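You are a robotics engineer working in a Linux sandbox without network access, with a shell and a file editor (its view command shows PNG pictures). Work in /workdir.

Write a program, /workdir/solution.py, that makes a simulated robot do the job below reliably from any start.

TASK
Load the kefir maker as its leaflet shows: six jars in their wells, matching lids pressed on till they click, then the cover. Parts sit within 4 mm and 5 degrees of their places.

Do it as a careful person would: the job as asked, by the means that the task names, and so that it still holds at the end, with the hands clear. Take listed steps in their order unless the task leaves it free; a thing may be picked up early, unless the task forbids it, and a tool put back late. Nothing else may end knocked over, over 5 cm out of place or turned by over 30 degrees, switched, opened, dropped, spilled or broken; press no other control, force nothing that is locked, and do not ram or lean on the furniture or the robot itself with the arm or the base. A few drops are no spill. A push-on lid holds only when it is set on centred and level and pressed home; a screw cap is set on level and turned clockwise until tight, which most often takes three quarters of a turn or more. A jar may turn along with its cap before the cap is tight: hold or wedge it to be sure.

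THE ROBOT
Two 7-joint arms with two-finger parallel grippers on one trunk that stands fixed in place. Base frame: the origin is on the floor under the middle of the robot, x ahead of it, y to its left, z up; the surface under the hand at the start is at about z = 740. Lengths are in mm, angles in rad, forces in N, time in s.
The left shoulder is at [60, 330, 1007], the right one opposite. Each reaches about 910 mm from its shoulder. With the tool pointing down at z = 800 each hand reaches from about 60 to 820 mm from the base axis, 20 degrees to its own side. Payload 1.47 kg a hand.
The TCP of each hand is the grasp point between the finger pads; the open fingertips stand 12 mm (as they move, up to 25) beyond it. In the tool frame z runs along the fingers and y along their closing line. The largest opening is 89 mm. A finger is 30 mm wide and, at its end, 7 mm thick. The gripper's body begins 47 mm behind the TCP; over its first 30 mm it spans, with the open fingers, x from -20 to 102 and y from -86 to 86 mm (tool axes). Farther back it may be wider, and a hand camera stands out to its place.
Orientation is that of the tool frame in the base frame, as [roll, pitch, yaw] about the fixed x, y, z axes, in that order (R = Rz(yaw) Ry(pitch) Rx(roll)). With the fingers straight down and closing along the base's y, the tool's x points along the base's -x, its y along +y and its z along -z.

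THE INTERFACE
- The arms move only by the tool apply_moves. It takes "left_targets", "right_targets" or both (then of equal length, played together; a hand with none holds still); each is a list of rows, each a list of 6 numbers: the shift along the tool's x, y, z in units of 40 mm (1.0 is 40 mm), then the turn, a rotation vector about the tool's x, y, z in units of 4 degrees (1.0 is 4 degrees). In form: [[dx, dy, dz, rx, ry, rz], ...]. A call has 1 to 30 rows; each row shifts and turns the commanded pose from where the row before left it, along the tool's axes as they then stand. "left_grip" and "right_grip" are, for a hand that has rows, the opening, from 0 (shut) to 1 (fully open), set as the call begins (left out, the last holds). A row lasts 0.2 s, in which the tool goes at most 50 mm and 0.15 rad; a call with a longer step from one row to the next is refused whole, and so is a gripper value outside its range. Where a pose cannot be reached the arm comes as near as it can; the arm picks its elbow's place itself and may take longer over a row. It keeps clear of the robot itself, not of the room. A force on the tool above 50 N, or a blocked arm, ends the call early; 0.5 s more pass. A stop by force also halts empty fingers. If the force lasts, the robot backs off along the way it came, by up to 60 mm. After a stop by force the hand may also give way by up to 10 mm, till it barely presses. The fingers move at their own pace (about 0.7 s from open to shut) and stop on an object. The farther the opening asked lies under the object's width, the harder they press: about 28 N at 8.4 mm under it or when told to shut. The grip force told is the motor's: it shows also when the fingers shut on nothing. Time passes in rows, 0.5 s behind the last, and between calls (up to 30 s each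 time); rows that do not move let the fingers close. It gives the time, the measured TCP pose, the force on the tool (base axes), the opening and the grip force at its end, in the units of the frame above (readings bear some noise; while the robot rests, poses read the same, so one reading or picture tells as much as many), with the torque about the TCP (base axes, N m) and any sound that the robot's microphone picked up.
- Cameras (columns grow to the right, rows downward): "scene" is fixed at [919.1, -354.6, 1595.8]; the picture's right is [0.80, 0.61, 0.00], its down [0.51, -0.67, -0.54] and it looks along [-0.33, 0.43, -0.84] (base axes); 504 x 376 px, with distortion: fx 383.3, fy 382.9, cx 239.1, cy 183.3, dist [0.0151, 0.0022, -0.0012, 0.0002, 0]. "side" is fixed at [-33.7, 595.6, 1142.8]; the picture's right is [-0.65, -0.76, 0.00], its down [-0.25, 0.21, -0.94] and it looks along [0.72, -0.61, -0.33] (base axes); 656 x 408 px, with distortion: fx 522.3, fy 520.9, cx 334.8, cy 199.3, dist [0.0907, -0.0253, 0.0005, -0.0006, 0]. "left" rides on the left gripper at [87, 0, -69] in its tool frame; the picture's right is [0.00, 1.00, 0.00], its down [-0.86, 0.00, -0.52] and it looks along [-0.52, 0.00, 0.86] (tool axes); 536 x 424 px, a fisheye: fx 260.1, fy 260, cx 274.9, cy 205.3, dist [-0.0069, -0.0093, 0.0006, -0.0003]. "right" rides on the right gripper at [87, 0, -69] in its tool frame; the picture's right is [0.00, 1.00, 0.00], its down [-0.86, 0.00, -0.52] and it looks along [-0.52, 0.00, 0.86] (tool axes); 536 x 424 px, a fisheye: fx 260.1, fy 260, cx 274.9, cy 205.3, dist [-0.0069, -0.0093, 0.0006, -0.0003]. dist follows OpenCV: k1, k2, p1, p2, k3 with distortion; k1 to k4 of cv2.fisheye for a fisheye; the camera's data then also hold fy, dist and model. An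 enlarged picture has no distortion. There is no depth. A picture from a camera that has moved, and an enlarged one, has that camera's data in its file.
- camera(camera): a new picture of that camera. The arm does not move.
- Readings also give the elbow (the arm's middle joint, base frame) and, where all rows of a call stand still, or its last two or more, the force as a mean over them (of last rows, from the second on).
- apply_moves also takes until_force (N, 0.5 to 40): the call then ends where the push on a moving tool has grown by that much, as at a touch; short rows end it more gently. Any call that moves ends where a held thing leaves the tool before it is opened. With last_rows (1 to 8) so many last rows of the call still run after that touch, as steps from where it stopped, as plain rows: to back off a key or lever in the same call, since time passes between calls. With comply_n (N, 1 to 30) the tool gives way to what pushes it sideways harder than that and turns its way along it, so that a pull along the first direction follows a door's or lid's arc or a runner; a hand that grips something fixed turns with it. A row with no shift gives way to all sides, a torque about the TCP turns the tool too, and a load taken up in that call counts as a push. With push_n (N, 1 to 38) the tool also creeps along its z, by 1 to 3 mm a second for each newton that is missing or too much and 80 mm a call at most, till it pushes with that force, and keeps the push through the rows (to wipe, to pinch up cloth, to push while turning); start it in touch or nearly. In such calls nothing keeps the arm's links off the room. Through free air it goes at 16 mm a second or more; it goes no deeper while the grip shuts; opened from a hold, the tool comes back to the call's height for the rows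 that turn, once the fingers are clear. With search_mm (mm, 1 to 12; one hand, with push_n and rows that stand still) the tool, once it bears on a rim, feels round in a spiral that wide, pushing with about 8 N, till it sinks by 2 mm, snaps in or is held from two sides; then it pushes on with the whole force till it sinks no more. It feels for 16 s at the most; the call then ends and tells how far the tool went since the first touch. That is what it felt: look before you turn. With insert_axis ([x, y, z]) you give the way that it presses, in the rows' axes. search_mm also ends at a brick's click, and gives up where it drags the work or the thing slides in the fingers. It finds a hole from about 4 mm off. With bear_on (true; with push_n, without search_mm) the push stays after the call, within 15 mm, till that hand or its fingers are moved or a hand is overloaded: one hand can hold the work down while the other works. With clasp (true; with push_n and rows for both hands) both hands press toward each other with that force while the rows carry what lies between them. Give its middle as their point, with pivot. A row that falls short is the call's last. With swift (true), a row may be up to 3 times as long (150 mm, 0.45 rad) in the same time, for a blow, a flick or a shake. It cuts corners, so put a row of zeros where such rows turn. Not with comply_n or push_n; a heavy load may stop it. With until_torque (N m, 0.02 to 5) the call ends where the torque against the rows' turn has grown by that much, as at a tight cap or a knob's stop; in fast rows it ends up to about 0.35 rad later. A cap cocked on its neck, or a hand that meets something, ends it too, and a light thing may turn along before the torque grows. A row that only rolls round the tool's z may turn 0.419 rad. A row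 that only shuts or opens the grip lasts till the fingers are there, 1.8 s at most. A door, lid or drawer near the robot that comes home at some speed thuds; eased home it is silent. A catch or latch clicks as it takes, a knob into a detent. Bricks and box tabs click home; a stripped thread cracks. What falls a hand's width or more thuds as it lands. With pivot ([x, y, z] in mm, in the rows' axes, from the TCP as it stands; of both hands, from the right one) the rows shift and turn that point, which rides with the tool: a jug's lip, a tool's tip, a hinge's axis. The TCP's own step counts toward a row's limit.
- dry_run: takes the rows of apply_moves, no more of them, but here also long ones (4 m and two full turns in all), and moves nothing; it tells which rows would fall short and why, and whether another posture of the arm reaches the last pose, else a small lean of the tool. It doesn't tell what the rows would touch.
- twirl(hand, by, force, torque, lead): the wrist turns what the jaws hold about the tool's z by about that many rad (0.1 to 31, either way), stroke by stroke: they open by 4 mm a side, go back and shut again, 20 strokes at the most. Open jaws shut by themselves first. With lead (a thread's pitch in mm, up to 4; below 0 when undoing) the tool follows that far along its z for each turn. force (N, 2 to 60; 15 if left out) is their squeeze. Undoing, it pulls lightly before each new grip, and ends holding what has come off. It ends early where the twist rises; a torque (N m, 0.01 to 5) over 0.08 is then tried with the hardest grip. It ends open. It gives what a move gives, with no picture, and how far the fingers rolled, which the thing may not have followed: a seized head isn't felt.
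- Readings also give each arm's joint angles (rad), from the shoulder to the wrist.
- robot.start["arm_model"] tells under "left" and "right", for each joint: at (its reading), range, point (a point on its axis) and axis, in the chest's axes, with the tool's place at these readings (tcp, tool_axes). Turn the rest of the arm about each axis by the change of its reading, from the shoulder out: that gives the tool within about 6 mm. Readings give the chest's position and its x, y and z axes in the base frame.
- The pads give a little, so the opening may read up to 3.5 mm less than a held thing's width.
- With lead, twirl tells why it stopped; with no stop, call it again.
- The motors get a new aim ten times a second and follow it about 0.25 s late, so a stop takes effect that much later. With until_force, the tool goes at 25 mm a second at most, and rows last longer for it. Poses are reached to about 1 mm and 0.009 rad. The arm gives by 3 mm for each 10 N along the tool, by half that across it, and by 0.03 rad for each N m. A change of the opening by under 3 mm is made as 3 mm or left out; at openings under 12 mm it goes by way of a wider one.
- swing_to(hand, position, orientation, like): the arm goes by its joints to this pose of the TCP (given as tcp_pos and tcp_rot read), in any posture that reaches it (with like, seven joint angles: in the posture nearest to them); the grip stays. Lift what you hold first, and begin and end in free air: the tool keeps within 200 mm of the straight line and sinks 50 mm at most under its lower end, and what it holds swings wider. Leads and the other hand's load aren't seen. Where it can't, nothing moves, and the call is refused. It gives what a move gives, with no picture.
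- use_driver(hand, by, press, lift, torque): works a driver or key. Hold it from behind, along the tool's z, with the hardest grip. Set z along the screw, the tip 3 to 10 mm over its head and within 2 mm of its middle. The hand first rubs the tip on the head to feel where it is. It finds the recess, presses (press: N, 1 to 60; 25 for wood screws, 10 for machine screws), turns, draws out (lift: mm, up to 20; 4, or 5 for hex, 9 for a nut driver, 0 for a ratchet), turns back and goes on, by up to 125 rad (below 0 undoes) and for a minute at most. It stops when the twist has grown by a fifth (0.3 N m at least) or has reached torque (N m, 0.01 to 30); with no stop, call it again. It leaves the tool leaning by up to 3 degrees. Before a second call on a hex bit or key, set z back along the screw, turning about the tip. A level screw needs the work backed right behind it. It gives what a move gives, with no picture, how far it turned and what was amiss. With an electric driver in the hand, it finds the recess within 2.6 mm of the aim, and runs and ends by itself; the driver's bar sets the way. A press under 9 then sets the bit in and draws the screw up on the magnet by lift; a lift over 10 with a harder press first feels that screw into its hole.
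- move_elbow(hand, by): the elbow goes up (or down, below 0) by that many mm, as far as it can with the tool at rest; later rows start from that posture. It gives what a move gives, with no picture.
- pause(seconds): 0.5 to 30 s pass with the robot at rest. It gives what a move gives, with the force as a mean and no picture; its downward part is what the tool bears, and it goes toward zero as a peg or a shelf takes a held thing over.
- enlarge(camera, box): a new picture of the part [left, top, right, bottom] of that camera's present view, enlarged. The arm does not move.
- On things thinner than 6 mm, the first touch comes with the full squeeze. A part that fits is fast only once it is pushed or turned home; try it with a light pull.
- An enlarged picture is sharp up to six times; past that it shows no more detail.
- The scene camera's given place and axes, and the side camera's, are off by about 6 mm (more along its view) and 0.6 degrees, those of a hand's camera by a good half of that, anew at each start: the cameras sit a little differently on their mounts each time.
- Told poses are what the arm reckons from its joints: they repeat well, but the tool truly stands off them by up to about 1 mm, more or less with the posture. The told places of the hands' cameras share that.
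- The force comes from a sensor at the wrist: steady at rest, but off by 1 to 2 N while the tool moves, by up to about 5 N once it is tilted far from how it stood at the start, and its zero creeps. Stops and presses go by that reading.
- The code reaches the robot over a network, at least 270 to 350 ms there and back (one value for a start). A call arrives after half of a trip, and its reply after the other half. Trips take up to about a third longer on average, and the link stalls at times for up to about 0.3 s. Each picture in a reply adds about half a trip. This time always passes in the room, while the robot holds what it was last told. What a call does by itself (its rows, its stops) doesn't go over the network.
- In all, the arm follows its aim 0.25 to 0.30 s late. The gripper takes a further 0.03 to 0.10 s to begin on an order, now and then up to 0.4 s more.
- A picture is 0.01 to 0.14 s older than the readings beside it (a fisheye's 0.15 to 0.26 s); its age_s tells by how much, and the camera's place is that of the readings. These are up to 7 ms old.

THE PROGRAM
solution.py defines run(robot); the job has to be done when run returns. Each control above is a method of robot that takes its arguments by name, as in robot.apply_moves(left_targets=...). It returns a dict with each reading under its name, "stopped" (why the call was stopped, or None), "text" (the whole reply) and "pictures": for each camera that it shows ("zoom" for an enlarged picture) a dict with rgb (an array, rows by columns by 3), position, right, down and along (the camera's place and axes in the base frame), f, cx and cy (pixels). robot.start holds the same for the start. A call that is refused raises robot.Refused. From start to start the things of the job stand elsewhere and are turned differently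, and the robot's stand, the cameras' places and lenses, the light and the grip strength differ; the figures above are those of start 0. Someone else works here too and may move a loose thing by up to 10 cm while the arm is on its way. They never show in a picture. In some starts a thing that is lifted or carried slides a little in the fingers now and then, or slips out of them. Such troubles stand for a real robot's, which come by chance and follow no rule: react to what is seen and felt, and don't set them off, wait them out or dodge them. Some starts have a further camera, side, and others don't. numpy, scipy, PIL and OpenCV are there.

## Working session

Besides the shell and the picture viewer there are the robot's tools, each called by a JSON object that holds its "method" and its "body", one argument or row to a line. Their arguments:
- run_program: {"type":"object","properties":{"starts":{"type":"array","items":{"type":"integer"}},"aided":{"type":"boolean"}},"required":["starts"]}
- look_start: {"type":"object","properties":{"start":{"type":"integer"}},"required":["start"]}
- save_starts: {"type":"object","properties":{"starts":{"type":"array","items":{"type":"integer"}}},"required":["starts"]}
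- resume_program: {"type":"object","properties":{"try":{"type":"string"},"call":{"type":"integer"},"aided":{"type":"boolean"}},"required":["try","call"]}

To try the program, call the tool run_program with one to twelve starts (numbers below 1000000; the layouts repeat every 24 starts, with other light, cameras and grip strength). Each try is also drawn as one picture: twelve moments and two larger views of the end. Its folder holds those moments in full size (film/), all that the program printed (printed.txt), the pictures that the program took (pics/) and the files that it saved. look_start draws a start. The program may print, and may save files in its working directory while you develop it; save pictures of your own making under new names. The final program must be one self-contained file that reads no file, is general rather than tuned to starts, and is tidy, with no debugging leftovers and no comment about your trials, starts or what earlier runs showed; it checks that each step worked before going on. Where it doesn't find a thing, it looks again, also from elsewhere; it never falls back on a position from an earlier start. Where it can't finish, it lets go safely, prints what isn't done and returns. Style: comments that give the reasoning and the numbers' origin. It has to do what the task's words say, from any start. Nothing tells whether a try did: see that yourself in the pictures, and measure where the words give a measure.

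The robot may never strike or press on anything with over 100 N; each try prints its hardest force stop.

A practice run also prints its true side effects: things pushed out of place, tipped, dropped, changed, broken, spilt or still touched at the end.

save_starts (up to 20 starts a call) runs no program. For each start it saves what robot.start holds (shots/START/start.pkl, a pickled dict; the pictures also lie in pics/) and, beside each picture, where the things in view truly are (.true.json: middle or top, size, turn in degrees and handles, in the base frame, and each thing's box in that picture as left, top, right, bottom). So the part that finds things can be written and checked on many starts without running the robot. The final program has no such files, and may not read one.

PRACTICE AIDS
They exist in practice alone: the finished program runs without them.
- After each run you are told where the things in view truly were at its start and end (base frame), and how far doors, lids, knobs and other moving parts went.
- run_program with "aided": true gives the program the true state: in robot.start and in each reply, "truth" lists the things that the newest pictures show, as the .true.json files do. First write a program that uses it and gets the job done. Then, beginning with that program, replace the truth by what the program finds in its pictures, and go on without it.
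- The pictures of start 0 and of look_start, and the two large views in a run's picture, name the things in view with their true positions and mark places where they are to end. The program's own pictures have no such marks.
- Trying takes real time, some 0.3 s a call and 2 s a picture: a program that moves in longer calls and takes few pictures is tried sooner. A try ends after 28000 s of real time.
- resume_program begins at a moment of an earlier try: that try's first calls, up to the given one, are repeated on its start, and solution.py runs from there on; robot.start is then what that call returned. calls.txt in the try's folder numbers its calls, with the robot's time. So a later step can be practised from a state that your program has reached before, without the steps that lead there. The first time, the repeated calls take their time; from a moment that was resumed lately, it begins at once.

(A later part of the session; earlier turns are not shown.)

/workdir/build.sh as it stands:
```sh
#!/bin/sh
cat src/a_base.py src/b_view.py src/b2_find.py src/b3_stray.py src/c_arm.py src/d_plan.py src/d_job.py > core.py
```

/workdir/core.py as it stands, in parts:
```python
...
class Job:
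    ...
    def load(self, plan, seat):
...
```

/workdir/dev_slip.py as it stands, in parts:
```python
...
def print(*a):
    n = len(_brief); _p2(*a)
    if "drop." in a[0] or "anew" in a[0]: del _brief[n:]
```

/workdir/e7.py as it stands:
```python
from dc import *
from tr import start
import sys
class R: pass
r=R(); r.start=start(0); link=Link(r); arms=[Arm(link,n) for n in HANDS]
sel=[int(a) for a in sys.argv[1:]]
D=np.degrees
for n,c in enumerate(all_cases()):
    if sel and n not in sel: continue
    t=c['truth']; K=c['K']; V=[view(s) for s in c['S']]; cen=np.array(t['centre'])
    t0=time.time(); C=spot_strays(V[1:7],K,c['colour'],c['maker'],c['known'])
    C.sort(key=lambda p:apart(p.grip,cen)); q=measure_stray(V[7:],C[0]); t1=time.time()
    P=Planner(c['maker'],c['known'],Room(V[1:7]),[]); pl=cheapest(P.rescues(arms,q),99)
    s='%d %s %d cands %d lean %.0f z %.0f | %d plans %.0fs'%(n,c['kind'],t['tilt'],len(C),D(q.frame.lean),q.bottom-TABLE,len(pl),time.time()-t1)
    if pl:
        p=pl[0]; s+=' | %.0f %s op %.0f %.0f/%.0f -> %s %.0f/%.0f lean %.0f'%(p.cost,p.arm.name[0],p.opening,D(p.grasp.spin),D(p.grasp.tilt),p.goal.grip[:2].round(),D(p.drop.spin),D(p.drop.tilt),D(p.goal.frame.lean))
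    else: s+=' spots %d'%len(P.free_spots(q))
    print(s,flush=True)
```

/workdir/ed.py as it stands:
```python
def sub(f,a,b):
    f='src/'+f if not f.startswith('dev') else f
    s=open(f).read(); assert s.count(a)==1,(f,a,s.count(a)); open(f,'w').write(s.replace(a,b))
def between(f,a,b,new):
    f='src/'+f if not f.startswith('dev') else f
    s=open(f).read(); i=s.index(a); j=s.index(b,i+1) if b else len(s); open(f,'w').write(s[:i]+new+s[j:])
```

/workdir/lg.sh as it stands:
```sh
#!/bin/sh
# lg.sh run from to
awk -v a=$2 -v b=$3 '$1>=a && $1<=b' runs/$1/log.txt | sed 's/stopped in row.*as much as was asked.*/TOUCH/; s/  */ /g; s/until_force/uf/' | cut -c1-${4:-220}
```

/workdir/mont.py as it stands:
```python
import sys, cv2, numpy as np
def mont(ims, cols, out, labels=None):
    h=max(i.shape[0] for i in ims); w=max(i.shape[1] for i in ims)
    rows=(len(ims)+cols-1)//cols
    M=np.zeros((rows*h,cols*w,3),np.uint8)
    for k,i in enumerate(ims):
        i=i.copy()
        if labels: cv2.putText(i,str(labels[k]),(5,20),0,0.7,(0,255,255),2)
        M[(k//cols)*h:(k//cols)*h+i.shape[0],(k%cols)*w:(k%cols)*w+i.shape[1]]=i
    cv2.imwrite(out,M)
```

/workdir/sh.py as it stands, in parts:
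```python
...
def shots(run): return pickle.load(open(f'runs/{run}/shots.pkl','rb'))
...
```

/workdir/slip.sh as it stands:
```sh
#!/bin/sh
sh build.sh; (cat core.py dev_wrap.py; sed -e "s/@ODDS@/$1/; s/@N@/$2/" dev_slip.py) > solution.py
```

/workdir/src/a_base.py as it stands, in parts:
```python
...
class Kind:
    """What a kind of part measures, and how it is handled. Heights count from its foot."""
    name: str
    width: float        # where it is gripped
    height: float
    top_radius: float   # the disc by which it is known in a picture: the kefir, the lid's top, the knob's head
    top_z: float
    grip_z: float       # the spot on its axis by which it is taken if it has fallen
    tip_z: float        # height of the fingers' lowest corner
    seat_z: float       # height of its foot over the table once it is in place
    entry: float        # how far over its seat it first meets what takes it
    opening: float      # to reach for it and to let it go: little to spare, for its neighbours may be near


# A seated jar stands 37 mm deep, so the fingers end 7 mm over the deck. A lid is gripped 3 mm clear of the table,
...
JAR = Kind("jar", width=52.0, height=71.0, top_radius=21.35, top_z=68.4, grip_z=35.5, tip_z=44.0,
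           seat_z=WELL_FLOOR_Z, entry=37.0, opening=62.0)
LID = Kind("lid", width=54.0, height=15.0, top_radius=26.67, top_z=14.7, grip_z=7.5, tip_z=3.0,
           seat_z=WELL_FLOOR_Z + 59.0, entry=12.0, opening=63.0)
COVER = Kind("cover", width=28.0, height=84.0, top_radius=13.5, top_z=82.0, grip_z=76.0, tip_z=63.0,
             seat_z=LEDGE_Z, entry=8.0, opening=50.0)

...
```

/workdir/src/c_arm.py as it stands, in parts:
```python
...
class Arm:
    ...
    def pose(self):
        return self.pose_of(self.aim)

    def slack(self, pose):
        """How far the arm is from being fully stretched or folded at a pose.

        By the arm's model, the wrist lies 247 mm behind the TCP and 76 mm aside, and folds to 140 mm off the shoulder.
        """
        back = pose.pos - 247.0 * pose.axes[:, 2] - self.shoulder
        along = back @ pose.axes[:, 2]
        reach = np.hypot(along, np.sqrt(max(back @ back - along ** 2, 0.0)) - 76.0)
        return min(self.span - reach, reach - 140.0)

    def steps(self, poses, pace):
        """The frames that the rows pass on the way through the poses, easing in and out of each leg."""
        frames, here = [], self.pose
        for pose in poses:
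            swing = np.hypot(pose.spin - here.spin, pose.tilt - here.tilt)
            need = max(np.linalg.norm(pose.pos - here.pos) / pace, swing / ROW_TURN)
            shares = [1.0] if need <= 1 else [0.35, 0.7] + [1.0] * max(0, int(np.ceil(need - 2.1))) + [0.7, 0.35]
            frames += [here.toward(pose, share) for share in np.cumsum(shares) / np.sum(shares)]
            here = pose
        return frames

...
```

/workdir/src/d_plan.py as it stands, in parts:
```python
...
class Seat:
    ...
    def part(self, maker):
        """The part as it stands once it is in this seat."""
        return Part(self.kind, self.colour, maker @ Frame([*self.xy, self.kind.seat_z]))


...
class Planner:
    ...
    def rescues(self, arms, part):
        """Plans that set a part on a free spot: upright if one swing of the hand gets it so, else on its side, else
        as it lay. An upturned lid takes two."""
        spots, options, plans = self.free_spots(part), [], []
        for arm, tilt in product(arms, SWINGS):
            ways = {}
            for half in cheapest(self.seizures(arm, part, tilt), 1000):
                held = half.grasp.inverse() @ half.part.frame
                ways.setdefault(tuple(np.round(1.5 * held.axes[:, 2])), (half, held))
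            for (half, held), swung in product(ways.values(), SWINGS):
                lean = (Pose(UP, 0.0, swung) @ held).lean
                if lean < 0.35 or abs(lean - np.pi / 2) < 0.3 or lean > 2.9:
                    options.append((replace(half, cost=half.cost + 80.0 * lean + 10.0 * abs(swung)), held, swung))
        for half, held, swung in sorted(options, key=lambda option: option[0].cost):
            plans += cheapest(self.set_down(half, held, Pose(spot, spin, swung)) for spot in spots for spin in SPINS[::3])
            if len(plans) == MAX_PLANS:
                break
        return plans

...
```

```bash
cd /workdir && cat > /tmp/p1.py <<'EOF'
from ed import *
between('c_arm.py','    def slack(self, pose):','    def steps(self','''    def slack(self, pose):
        """How far the arm is from being fully stretched or folded at a pose.

        By the arm's model, the wrist lies 247 mm behind the TCP and 76 mm aside. With it nearer than 190 mm to the
        upright through the shoulder, the elbow folds to its stop.
        """
        back = pose.pos - 247.0 * pose.axes[:, 2] - self.shoulder
        along = back @ pose.axes[:, 2]
        reach = np.hypot(along, np.sqrt(max(back @ back - along ** 2, 0.0)) - 76.0)
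        return min(self.span - reach, np.hypot(*back[:2]) - 190.0)

''')
sub('d_plan.py','''                if lean < 0.35 or abs(lean - np.pi / 2) < 0.3 or lean > 2.9:
''','''                if lean < part.kind.steady or -0.03 < lean - np.pi / 2 < 0.145 or lean > 2.9:
''')
sub('d_plan.py','''        as it lay. An upturned lid takes two."""''','''        as it lay. An upturned lid takes two. Its weight is near its top, so on its edge it must not lean toward its
        foot: it would rock back and roll over."""''')
sub('a_base.py','''    opening: float      # to reach for it and to let it go: little to spare, for its neighbours may be near
''','''    opening: float      # to reach for it and to let it go: little to spare, for its neighbours may be near
    steady: float       # let go at up to this lean, it surely falls on its foot
''')
sub('a_base.py','entry=37.0, opening=62.0)','entry=37.0, opening=62.0, steady=0.35)')
sub('a_base.py','entry=12.0, opening=63.0)','entry=12.0, opening=63.0, steady=0.9)')
sub('a_base.py','entry=8.0, opening=50.0)','entry=8.0, opening=50.0, steady=0.35)')
EOF
python3 /tmp/p1.py && sh slip.sh "jar=0.0, lid=0.7, cover=0.8" 4 && cat dc.py | head -40 && time python3 e7.py 2>&1 | tail -30
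```

```text
from dv import *
import glob,pickle
KIND={'jar':JAR,'lid':LID,'cover':COVER}
def all_cases(pat='runs/01[567]*'):
    for d in sorted(glob.glob(pat)):
        try: C=pickle.load(open(d+'/cases.pkl','rb'))
        except FileNotFoundError: continue
        S=shots(d[5:])
        for c in C:
            if not c['truth'] or c['truth']['centre'][2]<700: continue
            c['run']=d[5:]; c['S']=S[c['shots'][0]:c['shots'][1]]; c['K']=KIND[c['kind']]
            c['maker']=Frame(*c['maker']); c['known']=[Part(KIND[k],col,Frame(p,a)) for k,col,p,a in c['known']]
            yield c
0 jar 90 cands 3 lean 91 z 0 | 24 plans 2s | 81 r op 68 -68/-10 -> [400. -70.] -53/70 lean 11
1 jar 0 cands 4 lean 2 z 56 | 24 plans 3s | 45 r op 68 38/0 -> [380.   0.] 38/0 lean 2
2 jar 90 cands 5 lean 92 z 0 | 24 plans 2s | 171 r op 89 -15/50 -> [ 590. -240.] -7/0 lean 95
3 jar 0 cands 1 lean 1 z 56 | 24 plans 3s | 13 r op 68 68/0 -> [ 590. -230.] 15/0 lean 1
4 jar 90 cands 2 lean 90 z 0 | 24 plans 2s | 40 r op 68 -53/-30 -> [ 560. -240.] 38/60 lean 1
5 jar 0 cands 3 lean 2 z 55 | 24 plans 3s | 36 l op 68 -53/20 -> [ 380. -140.] -53/20 lean 2
6 jar 90 cands 4 lean 91 z 0 | 24 plans 2s | 142 r op 68 0/10 -> [ 460. -340.] -7/10 lean 91
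7 jar 0 cands 4 lean 1 z 56 | 24 plans 3s | 35 l op 68 -45/0 -> [ 380. -150.] -53/0 lean 1
8 jar 0 cands 2 lean 1 z 56 | 24 plans 2s | 13 r op 68 68/0 -> [380. -70.] 38/0 lean 1
9 jar 0 cands 4 lean 1 z 56 | 24 plans 3s | 20 r op 68 -7/0 -> [ 710. -340.] -7/0 lean 1
10 jar 90 cands 1 lean 89 z 0 | 24 plans 2s | 140 l op 89 -90/10 -> [380. -30.] -53/0 lean 90
11 jar 90 cands 3 lean 92 z 0 | 24 plans 2s | 141 r op 89 60/0 -> [700. -40.] 38/10 lean 90
12 jar 0 cands 4 lean 2 z 55 | 24 plans 2s | 55 r op 68 90/0 -> [ 580. -260.] 15/0 lean 2
13 jar 0 cands 2 lean 2 z 20 | 24 plans 2s | 38 r op 68 68/0 -> [ 580. -260.] 38/0 lean 2
14 jar 90 cands 3 lean 90 z 0 | 24 plans 2s | 32 l op 68 -30/-40 -> [ 510. -280.] -53/50 lean 3
15 lid 180 cands 4 lean 180 z 0 | 24 plans 3s | 180 l op 70 105/-30 -> [ 630. -110.] -7/60 lean 90
16 lid 135 cands 5 lean 137 z 56 | 24 plans 2s | 194 l op 89 -15/-30 -> [ 490. -180.] -30/0 lean 90
17 lid 132 cands 4 lean 133 z 57 | 24 plans 2s | 195 r op 88 75/0 -> [ 560. -140.] 38/0 lean 90
18 lid 180 cands 6 lean 180 z 0 | 24 plans 3s | 171 l op 70 0/-30 -> [ 560. -140.] -7/60 lean 90
19 lid 51 cands 3 lean 49 z 55 | 24 plans 3s | 193 r op 86 30/-10 -> [ 490. -220.] 15/0 lean 88
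20 lid 180 cands 6 lean 180 z 0 | 16 plans 2s | 195 l op 70 7/-30 -> [ 700. -190.] -7/60 lean 90
21 lid 180 cands 1 lean 180 z 0 | 24 plans 3s | 173 r op 70 75/60 -> [ 570. -330.] 38/-30 lean 90
22 cover 3 cands 1 lean 3 z 46 | 24 plans 3s | 71 l op 44 -7/0 -> [490. 180.] -7/0 lean 3
23 cover 17 cands 1 lean 16 z 0 | 22 plans 2s | 37 l op 44 0/30 -> [450. 190.] -7/40 lean 6
24 cover 35 cands 1 lean 34 z 0 | 24 plans 2s | 41 r op 44 22/20 -> [630. 230.] 82/50 lean 4
25 cover 21 cands 1 lean 20 z 0 | 24 plans 3s | 26 r op 44 53/0 -> [ 710. -220.] 38/20 lean 0
real	3m8.839s
user	3m9.178s
sys	0m3.885s
```

{"method": "run_program", "body": {
  "starts": [25,27,29,30,31,32],
  "aided": true
}}

```text
start 25: the program ran to its end; ended at 2994 s after 1268 calls; force stops 0; side effects: none; picture: runs/024_start25/film.png
truly, at the start (base frame, mm): kefir maker middle [457.0, 58.0, 767.0], turned -151.0 degrees; kefir maker cover middle [785.0, 202.0, 782.0], turned -91.0 degrees; cherry kefir jar middle [672.0, -86.0, 775.0], turned 62.0 degrees; cherry kefir jar middle [826.0, -342.0, 775.0], turned 87.0 degrees; plain kefir jar middle [448.0, -280.0, 775.0], turned -111.0 degrees; plain kefir jar middle [501.0, -188.0, 775.0], turned -13.0 degrees; apricot kefir jar middle [755.0, -178.0, 775.0], turned -22.0 degrees; apricot kefir jar middle [608.0, -219.0, 775.0], turned 0.0 degrees; kefir jar lid middle [635.0, 259.0, 747.0], turned 110.0 degrees; kefir jar lid middle [540.0, 327.0, 747.0], turned 8.0 degrees; kefir jar lid middle [741.0, 19.0, 747.0], turned 115.0 degrees; kefir jar lid middle [627.0, 350.0, 747.0], turned 169.0 degrees; kefir jar lid middle [445.0, 275.0, 747.0], turned -4.0 degrees; kefir jar lid middle [655.0, 51.0, 747.0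], turned -175.0 degrees; corner post middle [510.0, -362.0, 797.0], turned -90.0 degrees; corner post middle [510.0, -404.0, 797.0], turned -90.0 degrees
truly, at the end (base frame, mm): kefir maker middle [453.0, 59.0, 767.0], turned -153.0 degrees; kefir maker cover middle [785.0, 202.0, 782.0], turned -91.0 degrees; cherry kefir jar middle [501.0, 125.0, 793.0], turned 61.0 degrees; cherry kefir jar middle [535.0, 60.0, 793.0], turned 86.0 degrees; plain kefir jar middle [438.0, 91.0, 793.0], turned -112.0 degrees; plain kefir jar middle [469.0, 26.0, 793.0], turned -8.0 degrees; apricot kefir jar middle [538.0, -98.0, 765.0], turned 106.0 degrees; apricot kefir jar middle [470.0, -189.0, 765.0], turned -54.0 degrees; kefir jar lid middle [535.0, 60.0, 826.0], turned -121.0 degrees; kefir jar lid middle [501.0, 125.0, 825.0], turned -1.0 degrees; kefir jar lid middle [469.0, 26.0, 825.0], turned 95.0 degrees; kefir jar lid middle [438.0, 91.0, 825.0], turned -139.0 degrees; kefir jar lid middle [379.0, -328.0, 747.0], turned 23.0 degrees; kefir jar lid middle [640.0, -160.0, 747.0], turned 61.0 degrees; corner post middle [510.0, -446.0, 797.0], turned -90.0 degrees; corner post middle [510.0, -488.0, 797.0], turned -90.0 degrees
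51:pink lid lies upside down. | lid 180/180 z0 | 1043:arm was blocked (forearm on something outsid | lid 180/180 z0 | 1197:pink lid lies upside down. | 1248:pink lid lies upside down. | lid 180/180 z0 | 1404:pink lid lies upside down. | 1454:pink lid lies upside down. | lid 180/180 z0 | 1543:fingers met something on their way to pink l | lid 180/180 z0 | lid 90/92 z-10 | DROP | DROP | DROP | 2146:yellow lid met no seat. | 2229:yellow lid met no seat. | 2316:yellow lid met no seat. | lid 0/0 z0 | 2506:yellow lid met no seat. | 2592:yellow lid met no seat. | lid 0/0 z0 | 2783:yellow lid met no seat. | 2866:yellow lid met no seat. | lid 0/0 z0 | 2993:Not in place: yellow lid, yellow lid, green  | elbow 1004

start 27: the program ran to its end; ended at 1939 s after 826 calls; force stops 0; side effects: none; picture: runs/024_start27/film.png
truly, at the start (base frame, mm): kefir maker middle [464.0, -48.0, 767.0], turned 1.0 degrees; kefir maker cover middle [738.0, 161.0, 782.0], turned -88.0 degrees; cherry kefir jar middle [624.0, -270.0, 775.0], turned -117.0 degrees; cherry kefir jar middle [641.0, -180.0, 775.0], turned 177.0 degrees; plain kefir jar middle [722.0, -152.0, 775.0], turned 57.0 degrees; plain kefir jar middle [644.0, -51.0, 775.0], turned 47.0 degrees; apricot kefir jar middle [741.0, -281.0, 775.0], turned -170.0 degrees; apricot kefir jar middle [419.0, -300.0, 775.0], turned -164.0 degrees; kefir jar lid middle [753.0, -28.0, 747.0], turned 143.0 degrees; kefir jar lid middle [346.0, 219.0, 747.0], turned 51.0 degrees; kefir jar lid middle [407.0, 108.0, 747.0], turned 105.0 degrees; kefir jar lid middle [515.0, 228.0, 747.0], turned -135.0 degrees; kefir jar lid middle [520.0, 96.0, 747.0], turned -119.0 degrees; kefir jar lid middle [602.0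, 112.0, 747.0], turned 90.0 degrees; corner post middle [460.0, -412.0, 797.0], turned -90.0 degrees; corner post middle [460.0, -454.0, 797.0], turned -90.0 degrees
truly, at the end (base frame, mm): kefir maker middle [465.0, -48.0, 767.0], turned 1.0 degrees; kefir maker cover middle [466.0, -47.0, 829.0], turned -179.0 degrees; cherry kefir jar middle [536.0, -9.0, 793.0], turned -112.0 degrees; cherry kefir jar middle [537.0, -82.0, 793.0], turned 177.0 degrees; plain kefir jar middle [464.0, -11.0, 793.0], turned 59.0 degrees; plain kefir jar middle [466.0, -84.0, 793.0], turned 47.0 degrees; apricot kefir jar middle [393.0, -13.0, 793.0], turned -175.0 degrees; apricot kefir jar middle [394.0, -85.0, 793.0], turned -163.0 degrees; kefir jar lid middle [537.0, -82.0, 825.0], turned 60.0 degrees; kefir jar lid middle [536.0, -9.0, 825.0], turned 51.0 degrees; kefir jar lid middle [464.0, -11.0, 825.0], turned 105.0 degrees; kefir jar lid middle [466.0, -84.0, 825.0], turned 164.0 degrees; kefir jar lid middle [393.0, -13.0, 825.0], turned -126.0 degrees; kefir jar lid middle [394.0, -85.0, 825.0], turned 67.0 degrees; corner post middle [460.0, -454.0, 797.0], turned -90.0 degrees; corner post middle [460.0, -412.0, 797.0], turned -90.0 degrees
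141:pink jar is not between fingers. | 304:white jar doesn't go in. | DROP | lid 180/180 z0 | lid 90/88 z0 | 810:pink lid lies upside down. | 861:pink lid lies upside down. | lid 180/180 z0 | lid 90/93 z-3 | DROP | DROP | 1361:white lid lies upside down. | 1412:white lid lies upside down. | lid 180/180 z0 | lid 90/91 z-11 | DROP | 1893:cover doesn't sit right. | 1939:The kefir maker is loaded and covered. | elbow 1059

start 29: the program ran to its end; ended at 2945 s after 1219 calls; force stops 0; side effects: none; picture: runs/024_start29/film.png
truly, at the start (base frame, mm): kefir maker middle [564.0, -134.0, 767.0], turned -99.0 degrees; kefir maker cover middle [787.0, 127.0, 782.0], turned -88.0 degrees; cherry kefir jar middle [536.0, -327.0, 775.0], turned -30.0 degrees; cherry kefir jar middle [762.0, -319.0, 775.0], turned 61.0 degrees; plain kefir jar middle [731.0, -209.0, 775.0], turned 43.0 degrees; plain kefir jar middle [829.0, -155.0, 775.0], turned -36.0 degrees; apricot kefir jar middle [625.0, -339.0, 775.0], turned 105.0 degrees; apricot kefir jar middle [724.0, -82.0, 775.0], turned -74.0 degrees; kefir jar lid middle [450.0, 197.0, 747.0], turned 19.0 degrees; kefir jar lid middle [559.0, 197.0, 747.0], turned 83.0 degrees; kefir jar lid middle [580.0, 105.0, 747.0], turned 91.0 degrees; kefir jar lid middle [639.0, 194.0, 747.0], turned 91.0 degrees; kefir jar lid middle [476.0, 107.0, 747.0], turned 173.0 degrees; kefir jar lid middle [652.0, 62.0, 747.0], turned 90.0 degrees; corner post middle [510.0, -462.0, 797.0], turned -90.0 degrees; corner post middle [510.0, -504.0, 797.0], turned -90.0 degrees
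truly, at the end (base frame, mm): kefir maker middle [564.0, -134.0, 767.0], turned -99.0 degrees; kefir maker cover middle [787.0, 127.0, 782.0], turned -88.0 degrees; cherry kefir jar middle [539.0, -58.0, 793.0], turned -30.0 degrees; cherry kefir jar middle [611.0, -67.0, 793.0], turned 61.0 degrees; plain kefir jar middle [528.0, -129.0, 793.0], turned 65.0 degrees; plain kefir jar middle [600.0, -139.0, 793.0], turned -21.0 degrees; apricot kefir jar middle [372.0, -92.0, 765.0], turned 127.0 degrees; apricot kefir jar middle [522.0, -341.0, 766.0], turned 84.0 degrees; kefir jar lid middle [539.0, -58.0, 825.0], turned -74.0 degrees; kefir jar lid middle [650.0, -338.0, 747.0], turned 43.0 degrees; kefir jar lid middle [580.0, 105.0, 747.0], turned 91.0 degrees; kefir jar lid middle [639.0, 194.0, 747.0], turned 91.0 degrees; kefir jar lid middle [541.0, 202.0, 747.0], turned 174.0 degrees; kefir jar lid middle [652.0, 62.0, 747.0], turned 90.0 degrees; corner post middle [510.0, -462.0, 797.0], turned -90.0 degrees; corner post middle [510.0, -504.0, 797.0], turned -90.0 degrees
e z-6 | DROP | lid 0/0 z0 | 1161:pink lid lies upside down. | 1213:pink lid lies upside down. | lid 180/180 z0 | lid 180/180 z0 | lid 90/93 z-6 | 1511:pink lid is not between fingers. | 1565:pink lid lies upside down. | DROP | lid 0/0 z0 | 1828:pink lid lies upside down. | lid 180/180 z0 | 1984:pink lid lies upside down. | lid 180/180 z0 | lid 90/87 z-6 | 2247:pink lid lies upside down. | 2297:pink lid lies upside down. | lid 180/180 z0 | 2401:right arm fell short by 109 mm. | 2574:pink lid lies upside down. | 2625:pink lid lies upside down. | lid 180/180 z0 | lid 90/93 z-8 | 2886:pink lid lies upside down. | 2938:pink lid lies upside down. | 2944:Not in place: pink lid, white lid, white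 lid | elbow 969

start 30: the program ran to its end; ended at 1426 s after 627 calls; force stops 0; side effects: none; picture: runs/024_start30/film.png
truly, at the start (base frame, mm): kefir maker middle [642.0, -8.0, 767.0], turned -89.0 degrees; kefir maker cover middle [831.0, 228.0, 782.0], turned -91.0 degrees; cherry kefir jar middle [470.0, -117.0, 775.0], turned -51.0 degrees; cherry kefir jar middle [875.0, -140.0, 775.0], turned 143.0 degrees; plain kefir jar middle [531.0, -229.0, 775.0], turned 113.0 degrees; plain kefir jar middle [847.0, 19.0, 775.0], turned 119.0 degrees; apricot kefir jar middle [630.0, -203.0, 775.0], turned -35.0 degrees; apricot kefir jar middle [744.0, -196.0, 775.0], turned 46.0 degrees; kefir jar lid middle [651.0, 239.0, 747.0], turned 102.0 degrees; kefir jar lid middle [624.0, 316.0, 747.0], turned 95.0 degrees; kefir jar lid middle [481.0, 79.0, 747.0], turned -175.0 degrees; kefir jar lid middle [702.0, 318.0, 747.0], turned 90.0 degrees; kefir jar lid middle [428.0, 210.0, 747.0], turned 61.0 degrees; kefir jar lid middle [702.0, 162.0, 747.0], turned 90.0 degrees; corner post middle [560.0, -362.0, 797.0], turned -90.0 degrees
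truly, at the end (base frame, mm): kefir maker middle [642.0, -8.0, 767.0], turned -89.0 degrees; kefir maker cover middle [642.0, -8.0, 829.0], turned -88.0 degrees; cherry kefir jar middle [604.0, 64.0, 793.0], turned -51.0 degrees; cherry kefir jar middle [676.0, 65.0, 793.0], turned 137.0 degrees; plain kefir jar middle [606.0, -9.0, 793.0], turned 113.0 degrees; plain kefir jar middle [678.0, -6.0, 793.0], turned 141.0 degrees; apricot kefir jar middle [608.0, -81.0, 793.0], turned -35.0 degrees; apricot kefir jar middle [680.0, -79.0, 793.0], turned 53.0 degrees; kefir jar lid middle [604.0, 64.0, 825.0], turned 110.0 degrees; kefir jar lid middle [676.0, 65.0, 825.0], turned 95.0 degrees; kefir jar lid middle [606.0, -9.0, 825.0], turned -159.0 degrees; kefir jar lid middle [678.0, -6.0, 825.0], turned 23.0 degrees; kefir jar lid middle [608.0, -81.0, 825.0], turned 46.0 degrees; kefir jar lid middle [680.0, -79.0, 825.0], turned 91.0 degrees; corner post middle [560.0, -446.0, 797.0], turned -90.0 degrees; corner post middle [560.0, -488.0, 797.0], turned -90.0 degrees
144:fingers met something on their way to pink j | DROP | 445:pink lid lies upside down. | 497:pink lid lies upside down. | lid 180/180 z0 | lid 90/94 z-6 | DROP | DROP | DROP | 984:held thing left tool; commanded pose is now  | lid 0/0 z0 | 1425:The kefir maker is loaded and covered. | elbow 1039

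start 31: the program ran to its end; ended at 1563 s after 688 calls; force stops 0; side effects: none; picture: runs/024_start31/film.png
truly, at the start (base frame, mm): kefir maker middle [681.0, -76.0, 767.0], turned -179.0 degrees; kefir maker cover middle [796.0, 153.0, 782.0], turned -90.0 degrees; cherry kefir jar middle [399.0, -147.0, 775.0], turned 173.0 degrees; cherry kefir jar middle [453.0, -49.0, 775.0], turned -79.0 degrees; plain kefir jar middle [688.0, -237.0, 775.0], turned 36.0 degrees; plain kefir jar middle [836.0, -255.0, 775.0], turned -118.0 degrees; apricot kefir jar middle [499.0, -229.0, 775.0], turned -45.0 degrees; apricot kefir jar middle [858.0, -343.0, 775.0], turned 134.0 degrees; kefir jar lid middle [658.0, 141.0, 747.0], turned 75.0 degrees; kefir jar lid middle [484.0, 254.0, 747.0], turned -158.0 degrees; kefir jar lid middle [415.0, 167.0, 747.0], turned 13.0 degrees; kefir jar lid middle [659.0, 243.0, 747.0], turned 109.0 degrees; kefir jar lid middle [558.0, 169.0, 747.0], turned 95.0 degrees; kefir jar lid middle [439.0, 61.0, 747.0], turned 41.0 degrees; corner post middle [510.0, -412.0, 797.0], turned -90.0 degrees; corner post middle [510.0, -454.0, 797.0], turned -90.0 degrees
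truly, at the end (base frame, mm): kefir maker middle [681.0, -76.0, 767.0], turned -179.0 degrees; kefir maker cover middle [679.0, -74.0, 829.0], turned -179.0 degrees; cherry kefir jar middle [754.0, -38.0, 793.0], turned 165.0 degrees; cherry kefir jar middle [754.0, -111.0, 793.0], turned -80.0 degrees; plain kefir jar middle [683.0, -112.0, 793.0], turned 36.0 degrees; plain kefir jar middle [681.0, -41.0, 793.0], turned -157.0 degrees; apricot kefir jar middle [611.0, -114.0, 793.0], turned -45.0 degrees; apricot kefir jar middle [609.0, -41.0, 793.0], turned 118.0 degrees; kefir jar lid middle [754.0, -111.0, 825.0], turned 48.0 degrees; kefir jar lid middle [754.0, -38.0, 825.0], turned 179.0 degrees; kefir jar lid middle [683.0, -112.0, 825.0], turned 13.0 degrees; kefir jar lid middle [681.0, -41.0, 825.0], turned 49.0 degrees; kefir jar lid middle [611.0, -114.0, 825.0], turned 72.0 degrees; kefir jar lid middle [609.0, -41.0, 825.0], turned 41.0 degrees; corner post middle [510.0, -454.0, 797.0], turned -90.0 degrees; corner post middle [510.0, -412.0, 797.0], turned -90.0 degrees
DROP | DROP | 488:pink lid lies upside down. | 538:pink lid lies upside down. | lid 180/180 z0 | lid 90/87 z-9 | 804:pink lid is not between fingers. | DROP | 930:pink lid lies upside down. | 986:pink lid lies upside down. | lid 180/180 z0 | lid 90/87 z-12 | DROP | 1563:The kefir maker is loaded and covered. | elbow 1081

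start 32: the program ran to its end; ended at 1325 s after 599 calls; force stops 0; side effects: none; picture: runs/024_start32/film.png
truly, at the start (base frame, mm): kefir maker middle [535.0, -24.0, 767.0], turned -92.0 degrees; kefir maker cover middle [740.0, 205.0, 782.0], turned -90.0 degrees; cherry kefir jar middle [840.0, -276.0, 775.0], turned 69.0 degrees; cherry kefir jar middle [718.0, -243.0, 775.0], turned -57.0 degrees; plain kefir jar middle [557.0, -265.0, 775.0], turned -99.0 degrees; plain kefir jar middle [796.0, -151.0, 775.0], turned -9.0 degrees; apricot kefir jar middle [760.0, -55.0, 775.0], turned 47.0 degrees; apricot kefir jar middle [688.0, 38.0, 775.0], turned 94.0 degrees; kefir jar lid middle [343.0, 265.0, 747.0], turned 155.0 degrees; kefir jar lid middle [497.0, 254.0, 747.0], turned 88.0 degrees; kefir jar lid middle [460.0, 163.0, 747.0], turned 153.0 degrees; kefir jar lid middle [575.0, 315.0, 747.0], turned 99.0 degrees; kefir jar lid middle [596.0, 239.0, 747.0], turned -90.0 degrees; kefir jar lid middle [605.0, 158.0, 747.0], turned 95.0 degrees; corner post middle [460.0, -362.0, 797.0], turned -90.0 degrees; corner post middle [460.0, -404.0, 797.0], turned -90.0 degrees
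truly, at the end (base frame, mm): kefir maker middle [535.0, -24.0, 767.0], turned -92.0 degrees; kefir maker cover middle [536.0, -25.0, 829.0], turned -92.0 degrees; cherry kefir jar middle [502.0, 50.0, 793.0], turned 69.0 degrees; cherry kefir jar middle [575.0, 47.0, 793.0], turned -57.0 degrees; plain kefir jar middle [500.0, -22.0, 793.0], turned -54.0 degrees; plain kefir jar middle [571.0, -25.0, 793.0], turned 13.0 degrees; apricot kefir jar middle [569.0, -98.0, 793.0], turned 54.0 degrees; apricot kefir jar middle [497.0, -95.0, 793.0], turned 94.0 degrees; kefir jar lid middle [575.0, 47.0, 825.0], turned 69.0 degrees; kefir jar lid middle [502.0, 50.0, 825.0], turned 89.0 degrees; kefir jar lid middle [500.0, -22.0, 825.0], turned 171.0 degrees; kefir jar lid middle [571.0, -25.0, 825.0], turned 144.0 degrees; kefir jar lid middle [497.0, -95.0, 825.0], turned -105.0 degrees; kefir jar lid middle [569.0, -98.0, 825.0], turned 86.0 degrees; corner post middle [460.0, -446.0, 797.0], turned -90.0 degrees; corner post middle [460.0, -488.0, 797.0], turned -90.0 degrees
DROP | DROP | 475:pink lid lies upside down. | 525:pink lid lies upside down. | lid 180/180 z0 | lid 90/92 z-6 | DROP | DROP | lid 0/0 z0 | 1246:held thing left tool; commanded pose is now  | 1325:The kefir maker is loaded and covered. | elbow 1116
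```

```bash
cd /workdir && cat > wh.py <<'EOF'
import pickle,sys,numpy as np
S=pickle.load(open('runs/%s/shots.pkl'%sys.argv[1],'rb'))
last={}
for i,s in enumerate(S):
    for t in s['truth'] or []:
        if sys.argv[2] in t['name']:
            k=(t['name'],tuple((np.array(t['centre'])/12).round()))
            if not any(n==t['name'] and np.linalg.norm(np.array(c)-t['centre'])<4 for n,c in last):
                last[(t['name'],tuple(t['centre']))]=1; print(i,'%.0f'%s['time'],s['tag'],t['name'],t['centre'],t.get('tilt'))
EOF
python3 wh.py 024_start25 apricot; python3 wh.py 024_start25 maker; python3 wh.py 024_start29 apricot; grep -v "shot\|fit_maker\|spot_maker\|cover\[7\|insert\|sight\|measure" runs/024_start25/log.txt | awk '$1>=1000 && $1<=1060' | sed 's/  */ /g' | cut -c1-260
```

```text
0 21 take_stock apricot kefir jar [755.0, -178.0, 775.0] 0
0 21 take_stock apricot kefir jar [608.0, -219.0, 775.0] 0
31 249 place apricot kefir jar [333.0, -18.0, 882.0] 0
32 260 place apricot kefir jar [412.0, -7.0, 793.0] 0
35 282 place apricot kefir jar [357.0, -20.0, 881.0] 0
36 293 place apricot kefir jar [377.0, 56.0, 793.0] 0
57 484 take_stock apricot kefir jar [373.0, 58.0, 793.0] 0
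57 484 take_stock apricot kefir jar [471.0, -188.0, 766.0] 90
67 583 take_stock apricot kefir jar [537.0, -97.0, 766.0] 90
0 21 take_stock kefir maker [457.0, 58.0, 767.0] 0
0 21 take_stock kefir maker cover [785.0, 202.0, 782.0] 0
13 103 pick kefir maker leaflet [968.0, 32.0, 883.0] 0
57 484 take_stock kefir maker [453.0, 59.0, 767.0] 0
0 21 take_stock apricot kefir jar [625.0, -339.0, 775.0] 0
0 21 take_stock apricot kefir jar [724.0, -82.0, 775.0] 0
32 248 place apricot kefir jar [469.0, -261.0, 882.0] 0
33 260 place apricot kefir jar [517.0, -199.0, 793.0] 0
36 280 place apricot kefir jar [638.0, -273.0, 882.0] 0
37 292 place apricot kefir jar [589.0, -211.0, 793.0] 0
54 460 take_stock apricot kefir jar [522.0, -341.0, 766.0] 90
64 568 take_stock apricot kefir jar [371.0, -89.0, 766.0] 90
1020.9 truth kefir jar lid [774.0, -146.0, 747.0] 180 err [-0.8 1. 0.5]
1032.5 choose => plan 184 left pink lid[ 773.2 -145. 755. ] lean 180.0 P[ 768.1 -136.2 767.1]/-60/60 -> pink lid[536.5 266.2 766.8] lean 90.0 P[547. 260.2 777. ]/-30/-30
1037.8 LOW ELBOW left [336.8, 246.0, 1076.0] [766.8, -136.3, 877.1] [ 10.1 68.8 41.3 61.2 21.3 9.4 -69. ]
1043.5 LOW ELBOW left [340.8, 232.0, 1004.9] [778.9, -135.7, 796.0] [ 11.7 83.4 47.6 49.9 17.7 7.3 -77.2]
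1044.5 LOW ELBOW left [340.8, 232.0, 1004.9] [778.8, -135.8, 796.0] [ 11.7 83.4 47.6 49.9 17.7 7.3 -77.2]
```

```bash
cd /workdir && sh lg.sh 024_start25 295 600 250 | grep -v "shot\|fit_maker\|spot_maker\|cover\[7\|insert" | head -60; echo; sh lg.sh 024_start29 295 575 250 | grep -v "shot\|fit_maker\|spot_maker\|cover\[7\|insert" | head -50; grep -a "blocked" runs/024_start25/log.txt | cut -c1-400
```

```text
 305.6 choose => plan 16 left pink lid[634. 260. 740.] P[634. 260. 765.2]/-15/0 -> pink lid[503.2 123.9 817. ] P[503.2 123.9 842.2]/-15/0
 309.2 measure [pink lid[634. 260. 740.], 12.00] => pink lid[635.6 259.4 740. ]
 315.1 l {'uf': 6.0} [636.6 260.4 765.5] F [-0.2, 0.0, 0.5] op 62.7 0.0 
 315.1 measure [pink lid[635.6 259.4 740. ], 5.00] => pink lid[635.2 259.3 740. ]
 317.3 l {'left_grip': 0.0} [636.6 260.2 765.7] F [-0.3, -0.1, 0.5] op 54.0 28.2 
 320.7 DROP pink lid 13 16 [481. 173.8 871.1]
 324.9 l {'left_grip': 0.0} [429.1 144. 871.6] F [-0.2, 0.2, 0.5] op 0.0 19.6 
 324.9 ** Looking again, for drop.
 360.5 spot_strays [F[457.6 58.3 739.9]/-151.5] => [yellow lid[417.8 -10.9 813.1] lean 130.7, yellow lid[408.3 -4. 802.6] lean 51.9, yellow lid[408.3 -4. 802.6] lean 51.9, yellow lid[384.1 52.4 816.6] lean 129.7, yellow lid[443.9 278.5 741.9] lean 13
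 390.3 measure_stray [yellow lid[417.8 -10.9 813.1] lean 130.7] => yellow lid[412.7 -3.3 794. ] lean 20.3
 390.3 truth apricot kefir jar [412.0, -7.0, 793.0] 0 err [-0.3 1.3 8. ]
 414.6 measure_stray [yellow lid[408.3 -4. 802.6] lean 51.9] => yellow lid[412.9 -4.4 793.8] lean 13.0
 414.6 truth apricot kefir jar [412.0, -7.0, 793.0] 0 err [-0.2 1.3 8.2]
 439.1 measure_stray [yellow lid[408.3 -4. 802.6] lean 51.9] => yellow lid[414.7 -6.4 804.6] lean 47.5
 439.1 truth apricot kefir jar [412.0, -7.0, 793.0] 0 err [-2.8 -0.2 16.7]
 451.1 choose => plan 156 right yellow lid[396.7 -9. 811.7] lean 90.0 P[399.4 -25.1 822.2]/98/70 -> yellow lid[ 494.6 -185.9 766.9] lean 89.2 P[ 498.4 -183.7 785.8]/38/0
 459.9 r {'uf': 6.0} [399.1 -24.7 822.7] F [-0.3, -2.6, 0.9] op 88.9 0.1 
 461.8 r {'right_grip': 0.0} [409.9 -29.5 824.6] F [12.4, -4.7, 4.3] op 50.2 28.6 
 470.1 r {'uf': 6.0} [ 496.9 -183.5 792.7] F [0.5, -1.0, -1.5] op 50.2 27.3 TOUCH
 473.9 ** Looking again, for the yellow lid had to be set down anew.
 510.0 spot_strays [F[453.4 58.6 740.2]/-152.7] => [yellow lid[369.2 54.3 803.4] lean 56.4, yellow lid[380.4 53. 814.8] lean 125.0, yellow lid[646. 49.7 766.9] lean 134.8, yellow lid[446.7 280.1 757.8] lean 168.4, yellow lid[ 453.1 -202.4 762.7] lean
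 540.8 measure_stray [yellow lid[369.2 54.3 803.4] lean 56.4] => yellow lid[378.1 56.5 805. ] lean 45.6
 540.8 truth apricot kefir jar [373.0, 58.0, 793.0] 0 err [ 0.9 1.8 17.2]
 552.4 choose => plan 76 right yellow lid[378.1 56.5 805. ] lean 45.6 P[362.1 66.6 819.9]/-30/70 -> yellow lid[549.6 -90.9 743.4] lean 7.3 P[548.7 -90.4 767.6]/15/20
 560.4 r {'uf': 6.0} [362. 65.9 818.9] F [1.8, 0.5, 3.0] op 70.3 0.0 
 562.3 r {'right_grip': 0.0} [361.6 65.2 819.2] F [-0.4, -2.1, 3.8] op 52.1 27.2 
 569.4 r {'uf': 6.0} [550. -91.1 785.6] F [0.6, 0.0, 1.5] op 52.1 27.7 TOUCH
 573.3 ** Looking again, for the yellow lid had to be set down anew.

 301.2 choose => plan 16 right pink lid[450. 196. 740.] P[450. 196. 765.2]/53/0 -> pink lid[539.5 -57.8 817. ] P[539.5 -57.8 842.2]/38/0
 306.5 measure [pink lid[450. 196. 740.], 12.00] => pink lid[450.2 196.6 740. ]
 312.6 r {'uf': 6.0} [448.6 195.8 766.6] F [0.0, -0.4, 0.2] op 62.9 0.1 
 312.6 measure [pink lid[450.2 196.6 740. ], 5.00] => pink lid[450.3 196.7 740. ]
 314.9 r {'right_grip': 0.0} [448.7 195.9 767. ] F [0.0, -0.4, 0.2] op 54.3 28.1 
 317.7 DROP pink lid 9 19 [454.2 140.5 872.7]
 322.0 r {'right_grip': 0.0} [461.4 58.4 872.6] F [0.2, -0.3, 0.2] op 0.0 19.9 
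 322.0 ** Looking again, for drop.
 359.9 spot_strays [F[ 564. -133.8 740.3]/-98.8] => [yellow lid[650.9 60. 748.6] lean 14.1, yellow lid[ 582.9 -209.7 815.9] lean 127.2, yellow lid[ 512.3 -194.2 819.4] lean 130.8]
 393.1 measure_stray [yellow lid[650.9 60. 748.6] lean 14.1] => yellow lid[652.3 62.1 740. ]
 393.1 truth kefir jar lid [652.0, 62.0, 747.0] 0 err [0.3 0.1 0.5]
 419.7 measure_stray [yellow lid[ 582.9 -209.7 815.9] lean 127.2] => yellow lid[ 585.9 -213.4 806.8] lean 50.8
 419.7 truth apricot kefir jar [589.0, -211.0, 793.0] 0 err [ 2.7 -2.8 18.6]
 431.5 choose => plan 97 right yellow lid[ 585.9 -213.4 806.8] lean 50.8 P[ 595. -214.2 826.3]/-7/-30 -> yellow lid[ 508.6 -340.3 745.3] lean 11.3 P[ 503.1 -339.1 766. ]/-7/10
 437.9 r {'uf': 6.0} [ 595.2 -213.9 826.4] F [0.1, 0.0, 0.3] op 62.1 0.0 
 439.7 r {'right_grip': 0.0} [ 595.1 -213.1 827.1] F [1.2, 3.1, 1.6] op 52.1 27.7 
 446.3 r {'uf': 6.0} [ 504.4 -339.9 785.4] F [0.1, -0.2, -2.1] op 51.6 27.1 TOUCH
 450.0 ** Looking again, for the yellow lid had to be set down anew.
 486.2 spot_strays [F[ 564. -134.1 740.3]/-98.8] => [yellow lid[ 517.6 -202.5 805.5] lean 42.4, yellow lid[ 530.4 -316.1 787.6] lean 87.9, yellow lid[ 511.5 -340.4 784.8] lean 161.7, yellow lid[ 523.9 -177.4 841. ] lean 115.0]
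 521.0 measure_stray [yellow lid[ 517.6 -202.5 805.5] lean 42.4] => yellow lid[ 520.9 -196. 802.8] lean 50.7
 521.0 truth apricot kefir jar [517.0, -199.0, 793.0] 0 err [-0.7 -0.5 14.5]
 534.6 choose => plan 49 right yellow lid[ 520.9 -196. 802.8] lean 50.7 P[ 505.4 -207.8 824.7]/38/70 -> yellow lid[380.1 -79.9 740.3] lean 0.7 P[383.5 -77.3 769.4]/38/20
 539.7 LOW ELBOW right [157.9, -608.1, 1046.9] [505.0, -207.9, 875.6] [ 99.4 -80.3 -100.5 163.5 9.1 -44.1 -93.2]
 542.7 LOW ELBOW right [162.0, -610.1, 994.9] [505.0, -208.3, 823.7] [ 100.5 -88.7 -111.3 160.6 0.7 -45. -99. ]
 542.7 r {'uf': 6.0} [ 505. -208.3 823.7] F [-1.0, -3.1, 0.0] op 69.9 0.1 
 544.7 LOW ELBOW right [160.8, -610.1, 995.1] [504.9, -208.3, 824.1] [ 100.5 -88.6 -111.2 160.6 0.8 -44.9 -99. ]
 544.7 r {'right_grip': 0.0} [ 504.9 -208.3 824.1] F [-0.9, -3.2, 0.2] op 52.1 28.0 
 551.3 r {'uf': 6.0} [383.1 -78.4 789.8] F [-0.3, -1.1, -1.9] op 52.1 27.8 TOUCH
 555.2 ** Looking again, for the yellow lid had to be set down anew.
1043.5     l {'until_force': 6.0} [ 778.9 -135.7  796. ] F [0.6, -1.3, 0.0] op 69.5 0.1  stopped in row 22 (left hand): the arm was blocked (forearm on something outside); the commanded pose is now the measured one
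1043.5 ** Looking again, for the left arm stopped: stopped in row 22 (left hand): the arm was blocked (forearm on something outside); the commanded pose is now the measured one.
```

```bash
cd /workdir && grep -a find_parts runs/024_start25/log.txt | sed -n '2,3p' | sed 's/  */ /g'; grep -a find_parts runs/024_start29/log.txt | sed -n '1,3p' | sed 's/  */ /g'; python3 wh.py 024_start25 lid | awk '$2<520'; python3 wh.py 024_start29 lid | awk '$2<520'; cat sh.py dv.py
```

```text
 360.5 find_parts [F[457.6 58.3 739.9]/-151.5] => [white lid[742. 20. 740.], pink lid[540. 326. 740.], yellow lid[656. 50. 740.], white lid[628. 350. 740.], cover[785.2 201.8 740. ], pink lid[434. 242. 740.]]
 510.0 find_parts [F[453.4 58.6 740.2]/-152.7] => [white lid[742. 20. 740.], cover[785.1 202. 740. ], white lid[626. 350. 740.], pink lid[540. 328. 740.], yellow lid[656. 52. 740.], pink lid[434. 242. 740.]]
 93.3 find_parts [F[ 563.9 -134.2 740.2]/-98.7] => [white lid[580. 104. 740.], white lid[640. 192. 740.], yellow jar[724. -84. 740.], yellow jar[ 624. -340. 740.], pink lid[558. 196. 740.], white jar[ 730. -212. 740.], pink jar[ 536. -328. 740.], pink jar[ 762. -320. 740.], pink lid[450. 196. 740.], white jar[ 830. -156. 740.], yellow lid[476. 106. 740.], cover[786.8 125.4 740. ], yellow lid[652. 60. 740.]]
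 359.9 find_parts [F[ 564. -133.8 740.3]/-98.8] => [white lid[580. 104. 740.], white lid[640. 194. 740.], pink lid[558. 196. 740.], yellow lid[652. 60. 740.], cover[786.9 125.4 740. ], pink lid[458. 128. 740.]]
 486.2 find_parts [F[ 564. -134.1 740.3]/-98.8] => [white lid[580. 104. 740.], white lid[640. 192. 740.], pink lid[558. 196. 740.], cover[786.8 125.5 740. ], yellow lid[652. 62. 740.], pink lid[460. 130. 740.]]
0 21 take_stock kefir jar lid [635.0, 259.0, 747.0] 0
0 21 take_stock kefir jar lid [540.0, 327.0, 747.0] 0
0 21 take_stock kefir jar lid [741.0, 19.0, 747.0] 0
0 21 take_stock kefir jar lid [627.0, 350.0, 747.0] 0
0 21 take_stock kefir jar lid [445.0, 275.0, 747.0] 0
0 21 take_stock kefir jar lid [655.0, 51.0, 747.0] 0
39 335 take_stock kefir jar lid [435.0, 240.0, 758.0] 155
0 21 take_stock kefir jar lid [450.0, 197.0, 747.0] 0
0 21 take_stock kefir jar lid [559.0, 197.0, 747.0] 0
0 21 take_stock kefir jar lid [580.0, 105.0, 747.0] 0
0 21 take_stock kefir jar lid [639.0, 194.0, 747.0] 0
0 21 take_stock kefir jar lid [476.0, 107.0, 747.0] 0
0 21 take_stock kefir jar lid [652.0, 62.0, 747.0] 0
40 334 take_stock kefir jar lid [459.0, 129.0, 757.0] 23
import pickle,cv2,numpy as np
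from mont import mont
def shots(run): return pickle.load(open(f'runs/{run}/shots.pkl','rb'))
def bgr(s): return s['picture']['rgb'][:,:,::-1].copy()
def show(ims,cols,w=None,labels=None,out='v/a.png'):
    if w: ims=[cv2.resize(i,None,fx=w/i.shape[1],fy=w/i.shape[1],interpolation=cv2.INTER_AREA) for i in ims]
    mont(ims,cols,out,labels)
from core import *
from sh import *
import time
np.set_printoptions(precision=2,suppress=True,linewidth=190)
def view(s,mount=None): return View(s['picture'],Frame(s['pos'],s['axes']),mount or Frame(s['mpos'],s['maxes']),s['opening'])
def tframe(t): return Frame(t['centre'][:2]+[t['foot_top_z'][0]],turn(np.radians(t['yaw'])))
def things(S):
    T={}
    for s in S:
        for t in s['truth'] or []: T[(t['name'],tuple(t['centre']))]=t
    return list(T.values())
def draw(v,fit=None,pts=None,k=2,box=None,mask=False):
    im=v.lens['rgb'][:,:,::-1].copy()
    if mask: im[v.clear<.5]=im[v.clear<.5]//2+np.uint8([100,0,0])
    im=cv2.resize(im,None,fx=k,fy=k,interpolation=cv2.INTER_CUBIC)
    P=lambda p:tuple(int(x) for x in np.round(((p+.5)*k-.5)*16))
    if fit is not None:
        for m in getattr(fit,'marks',[]):
            if m[0] is v:
                for e,t in zip(m[2],m[4]): cv2.circle(im,P(e),16,(0,int(255*t),255-int(255*t)),-1,cv2.LINE_AA,4)
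    if pts is not None:
        for p in v.project(pts): cv2.circle(im,P(p),12,(255,0,0),-1,cv2.LINE_AA,4)
    if box is not None:
        c,h=box; c=np.clip(c,h,np.array(v.clear.shape[::-1])-h); im=im[int((c[1]-h)*k):int((c[1]-h)*k)+int(2*h*k),int((c[0]-h)*k):int((c[0]-h)*k)+int(2*h*k)]
    return im
_pix=View.pixel; _clr=View.clear_of_gripper
def _pixel(self,P):
    if self.lens.get('model')=='fisheye': return _pix(self,P)
    l=self.lens; return np.stack([l['cx']+l['f']*P[...,0]/P[...,2],l['cy']+l['f']*P[...,1]/P[...,2]],-1)
def _clear(self,o):
    if self.lens.get('model')=='fisheye': return _clr(self,o)
    return cv2.erode(np.ones(self.rgb.shape[:2],np.uint8),np.ones((9,9),np.uint8),borderValue=0).astype(np.float32)
View.pixel=_pixel; View.clear_of_gripper=_clear
```

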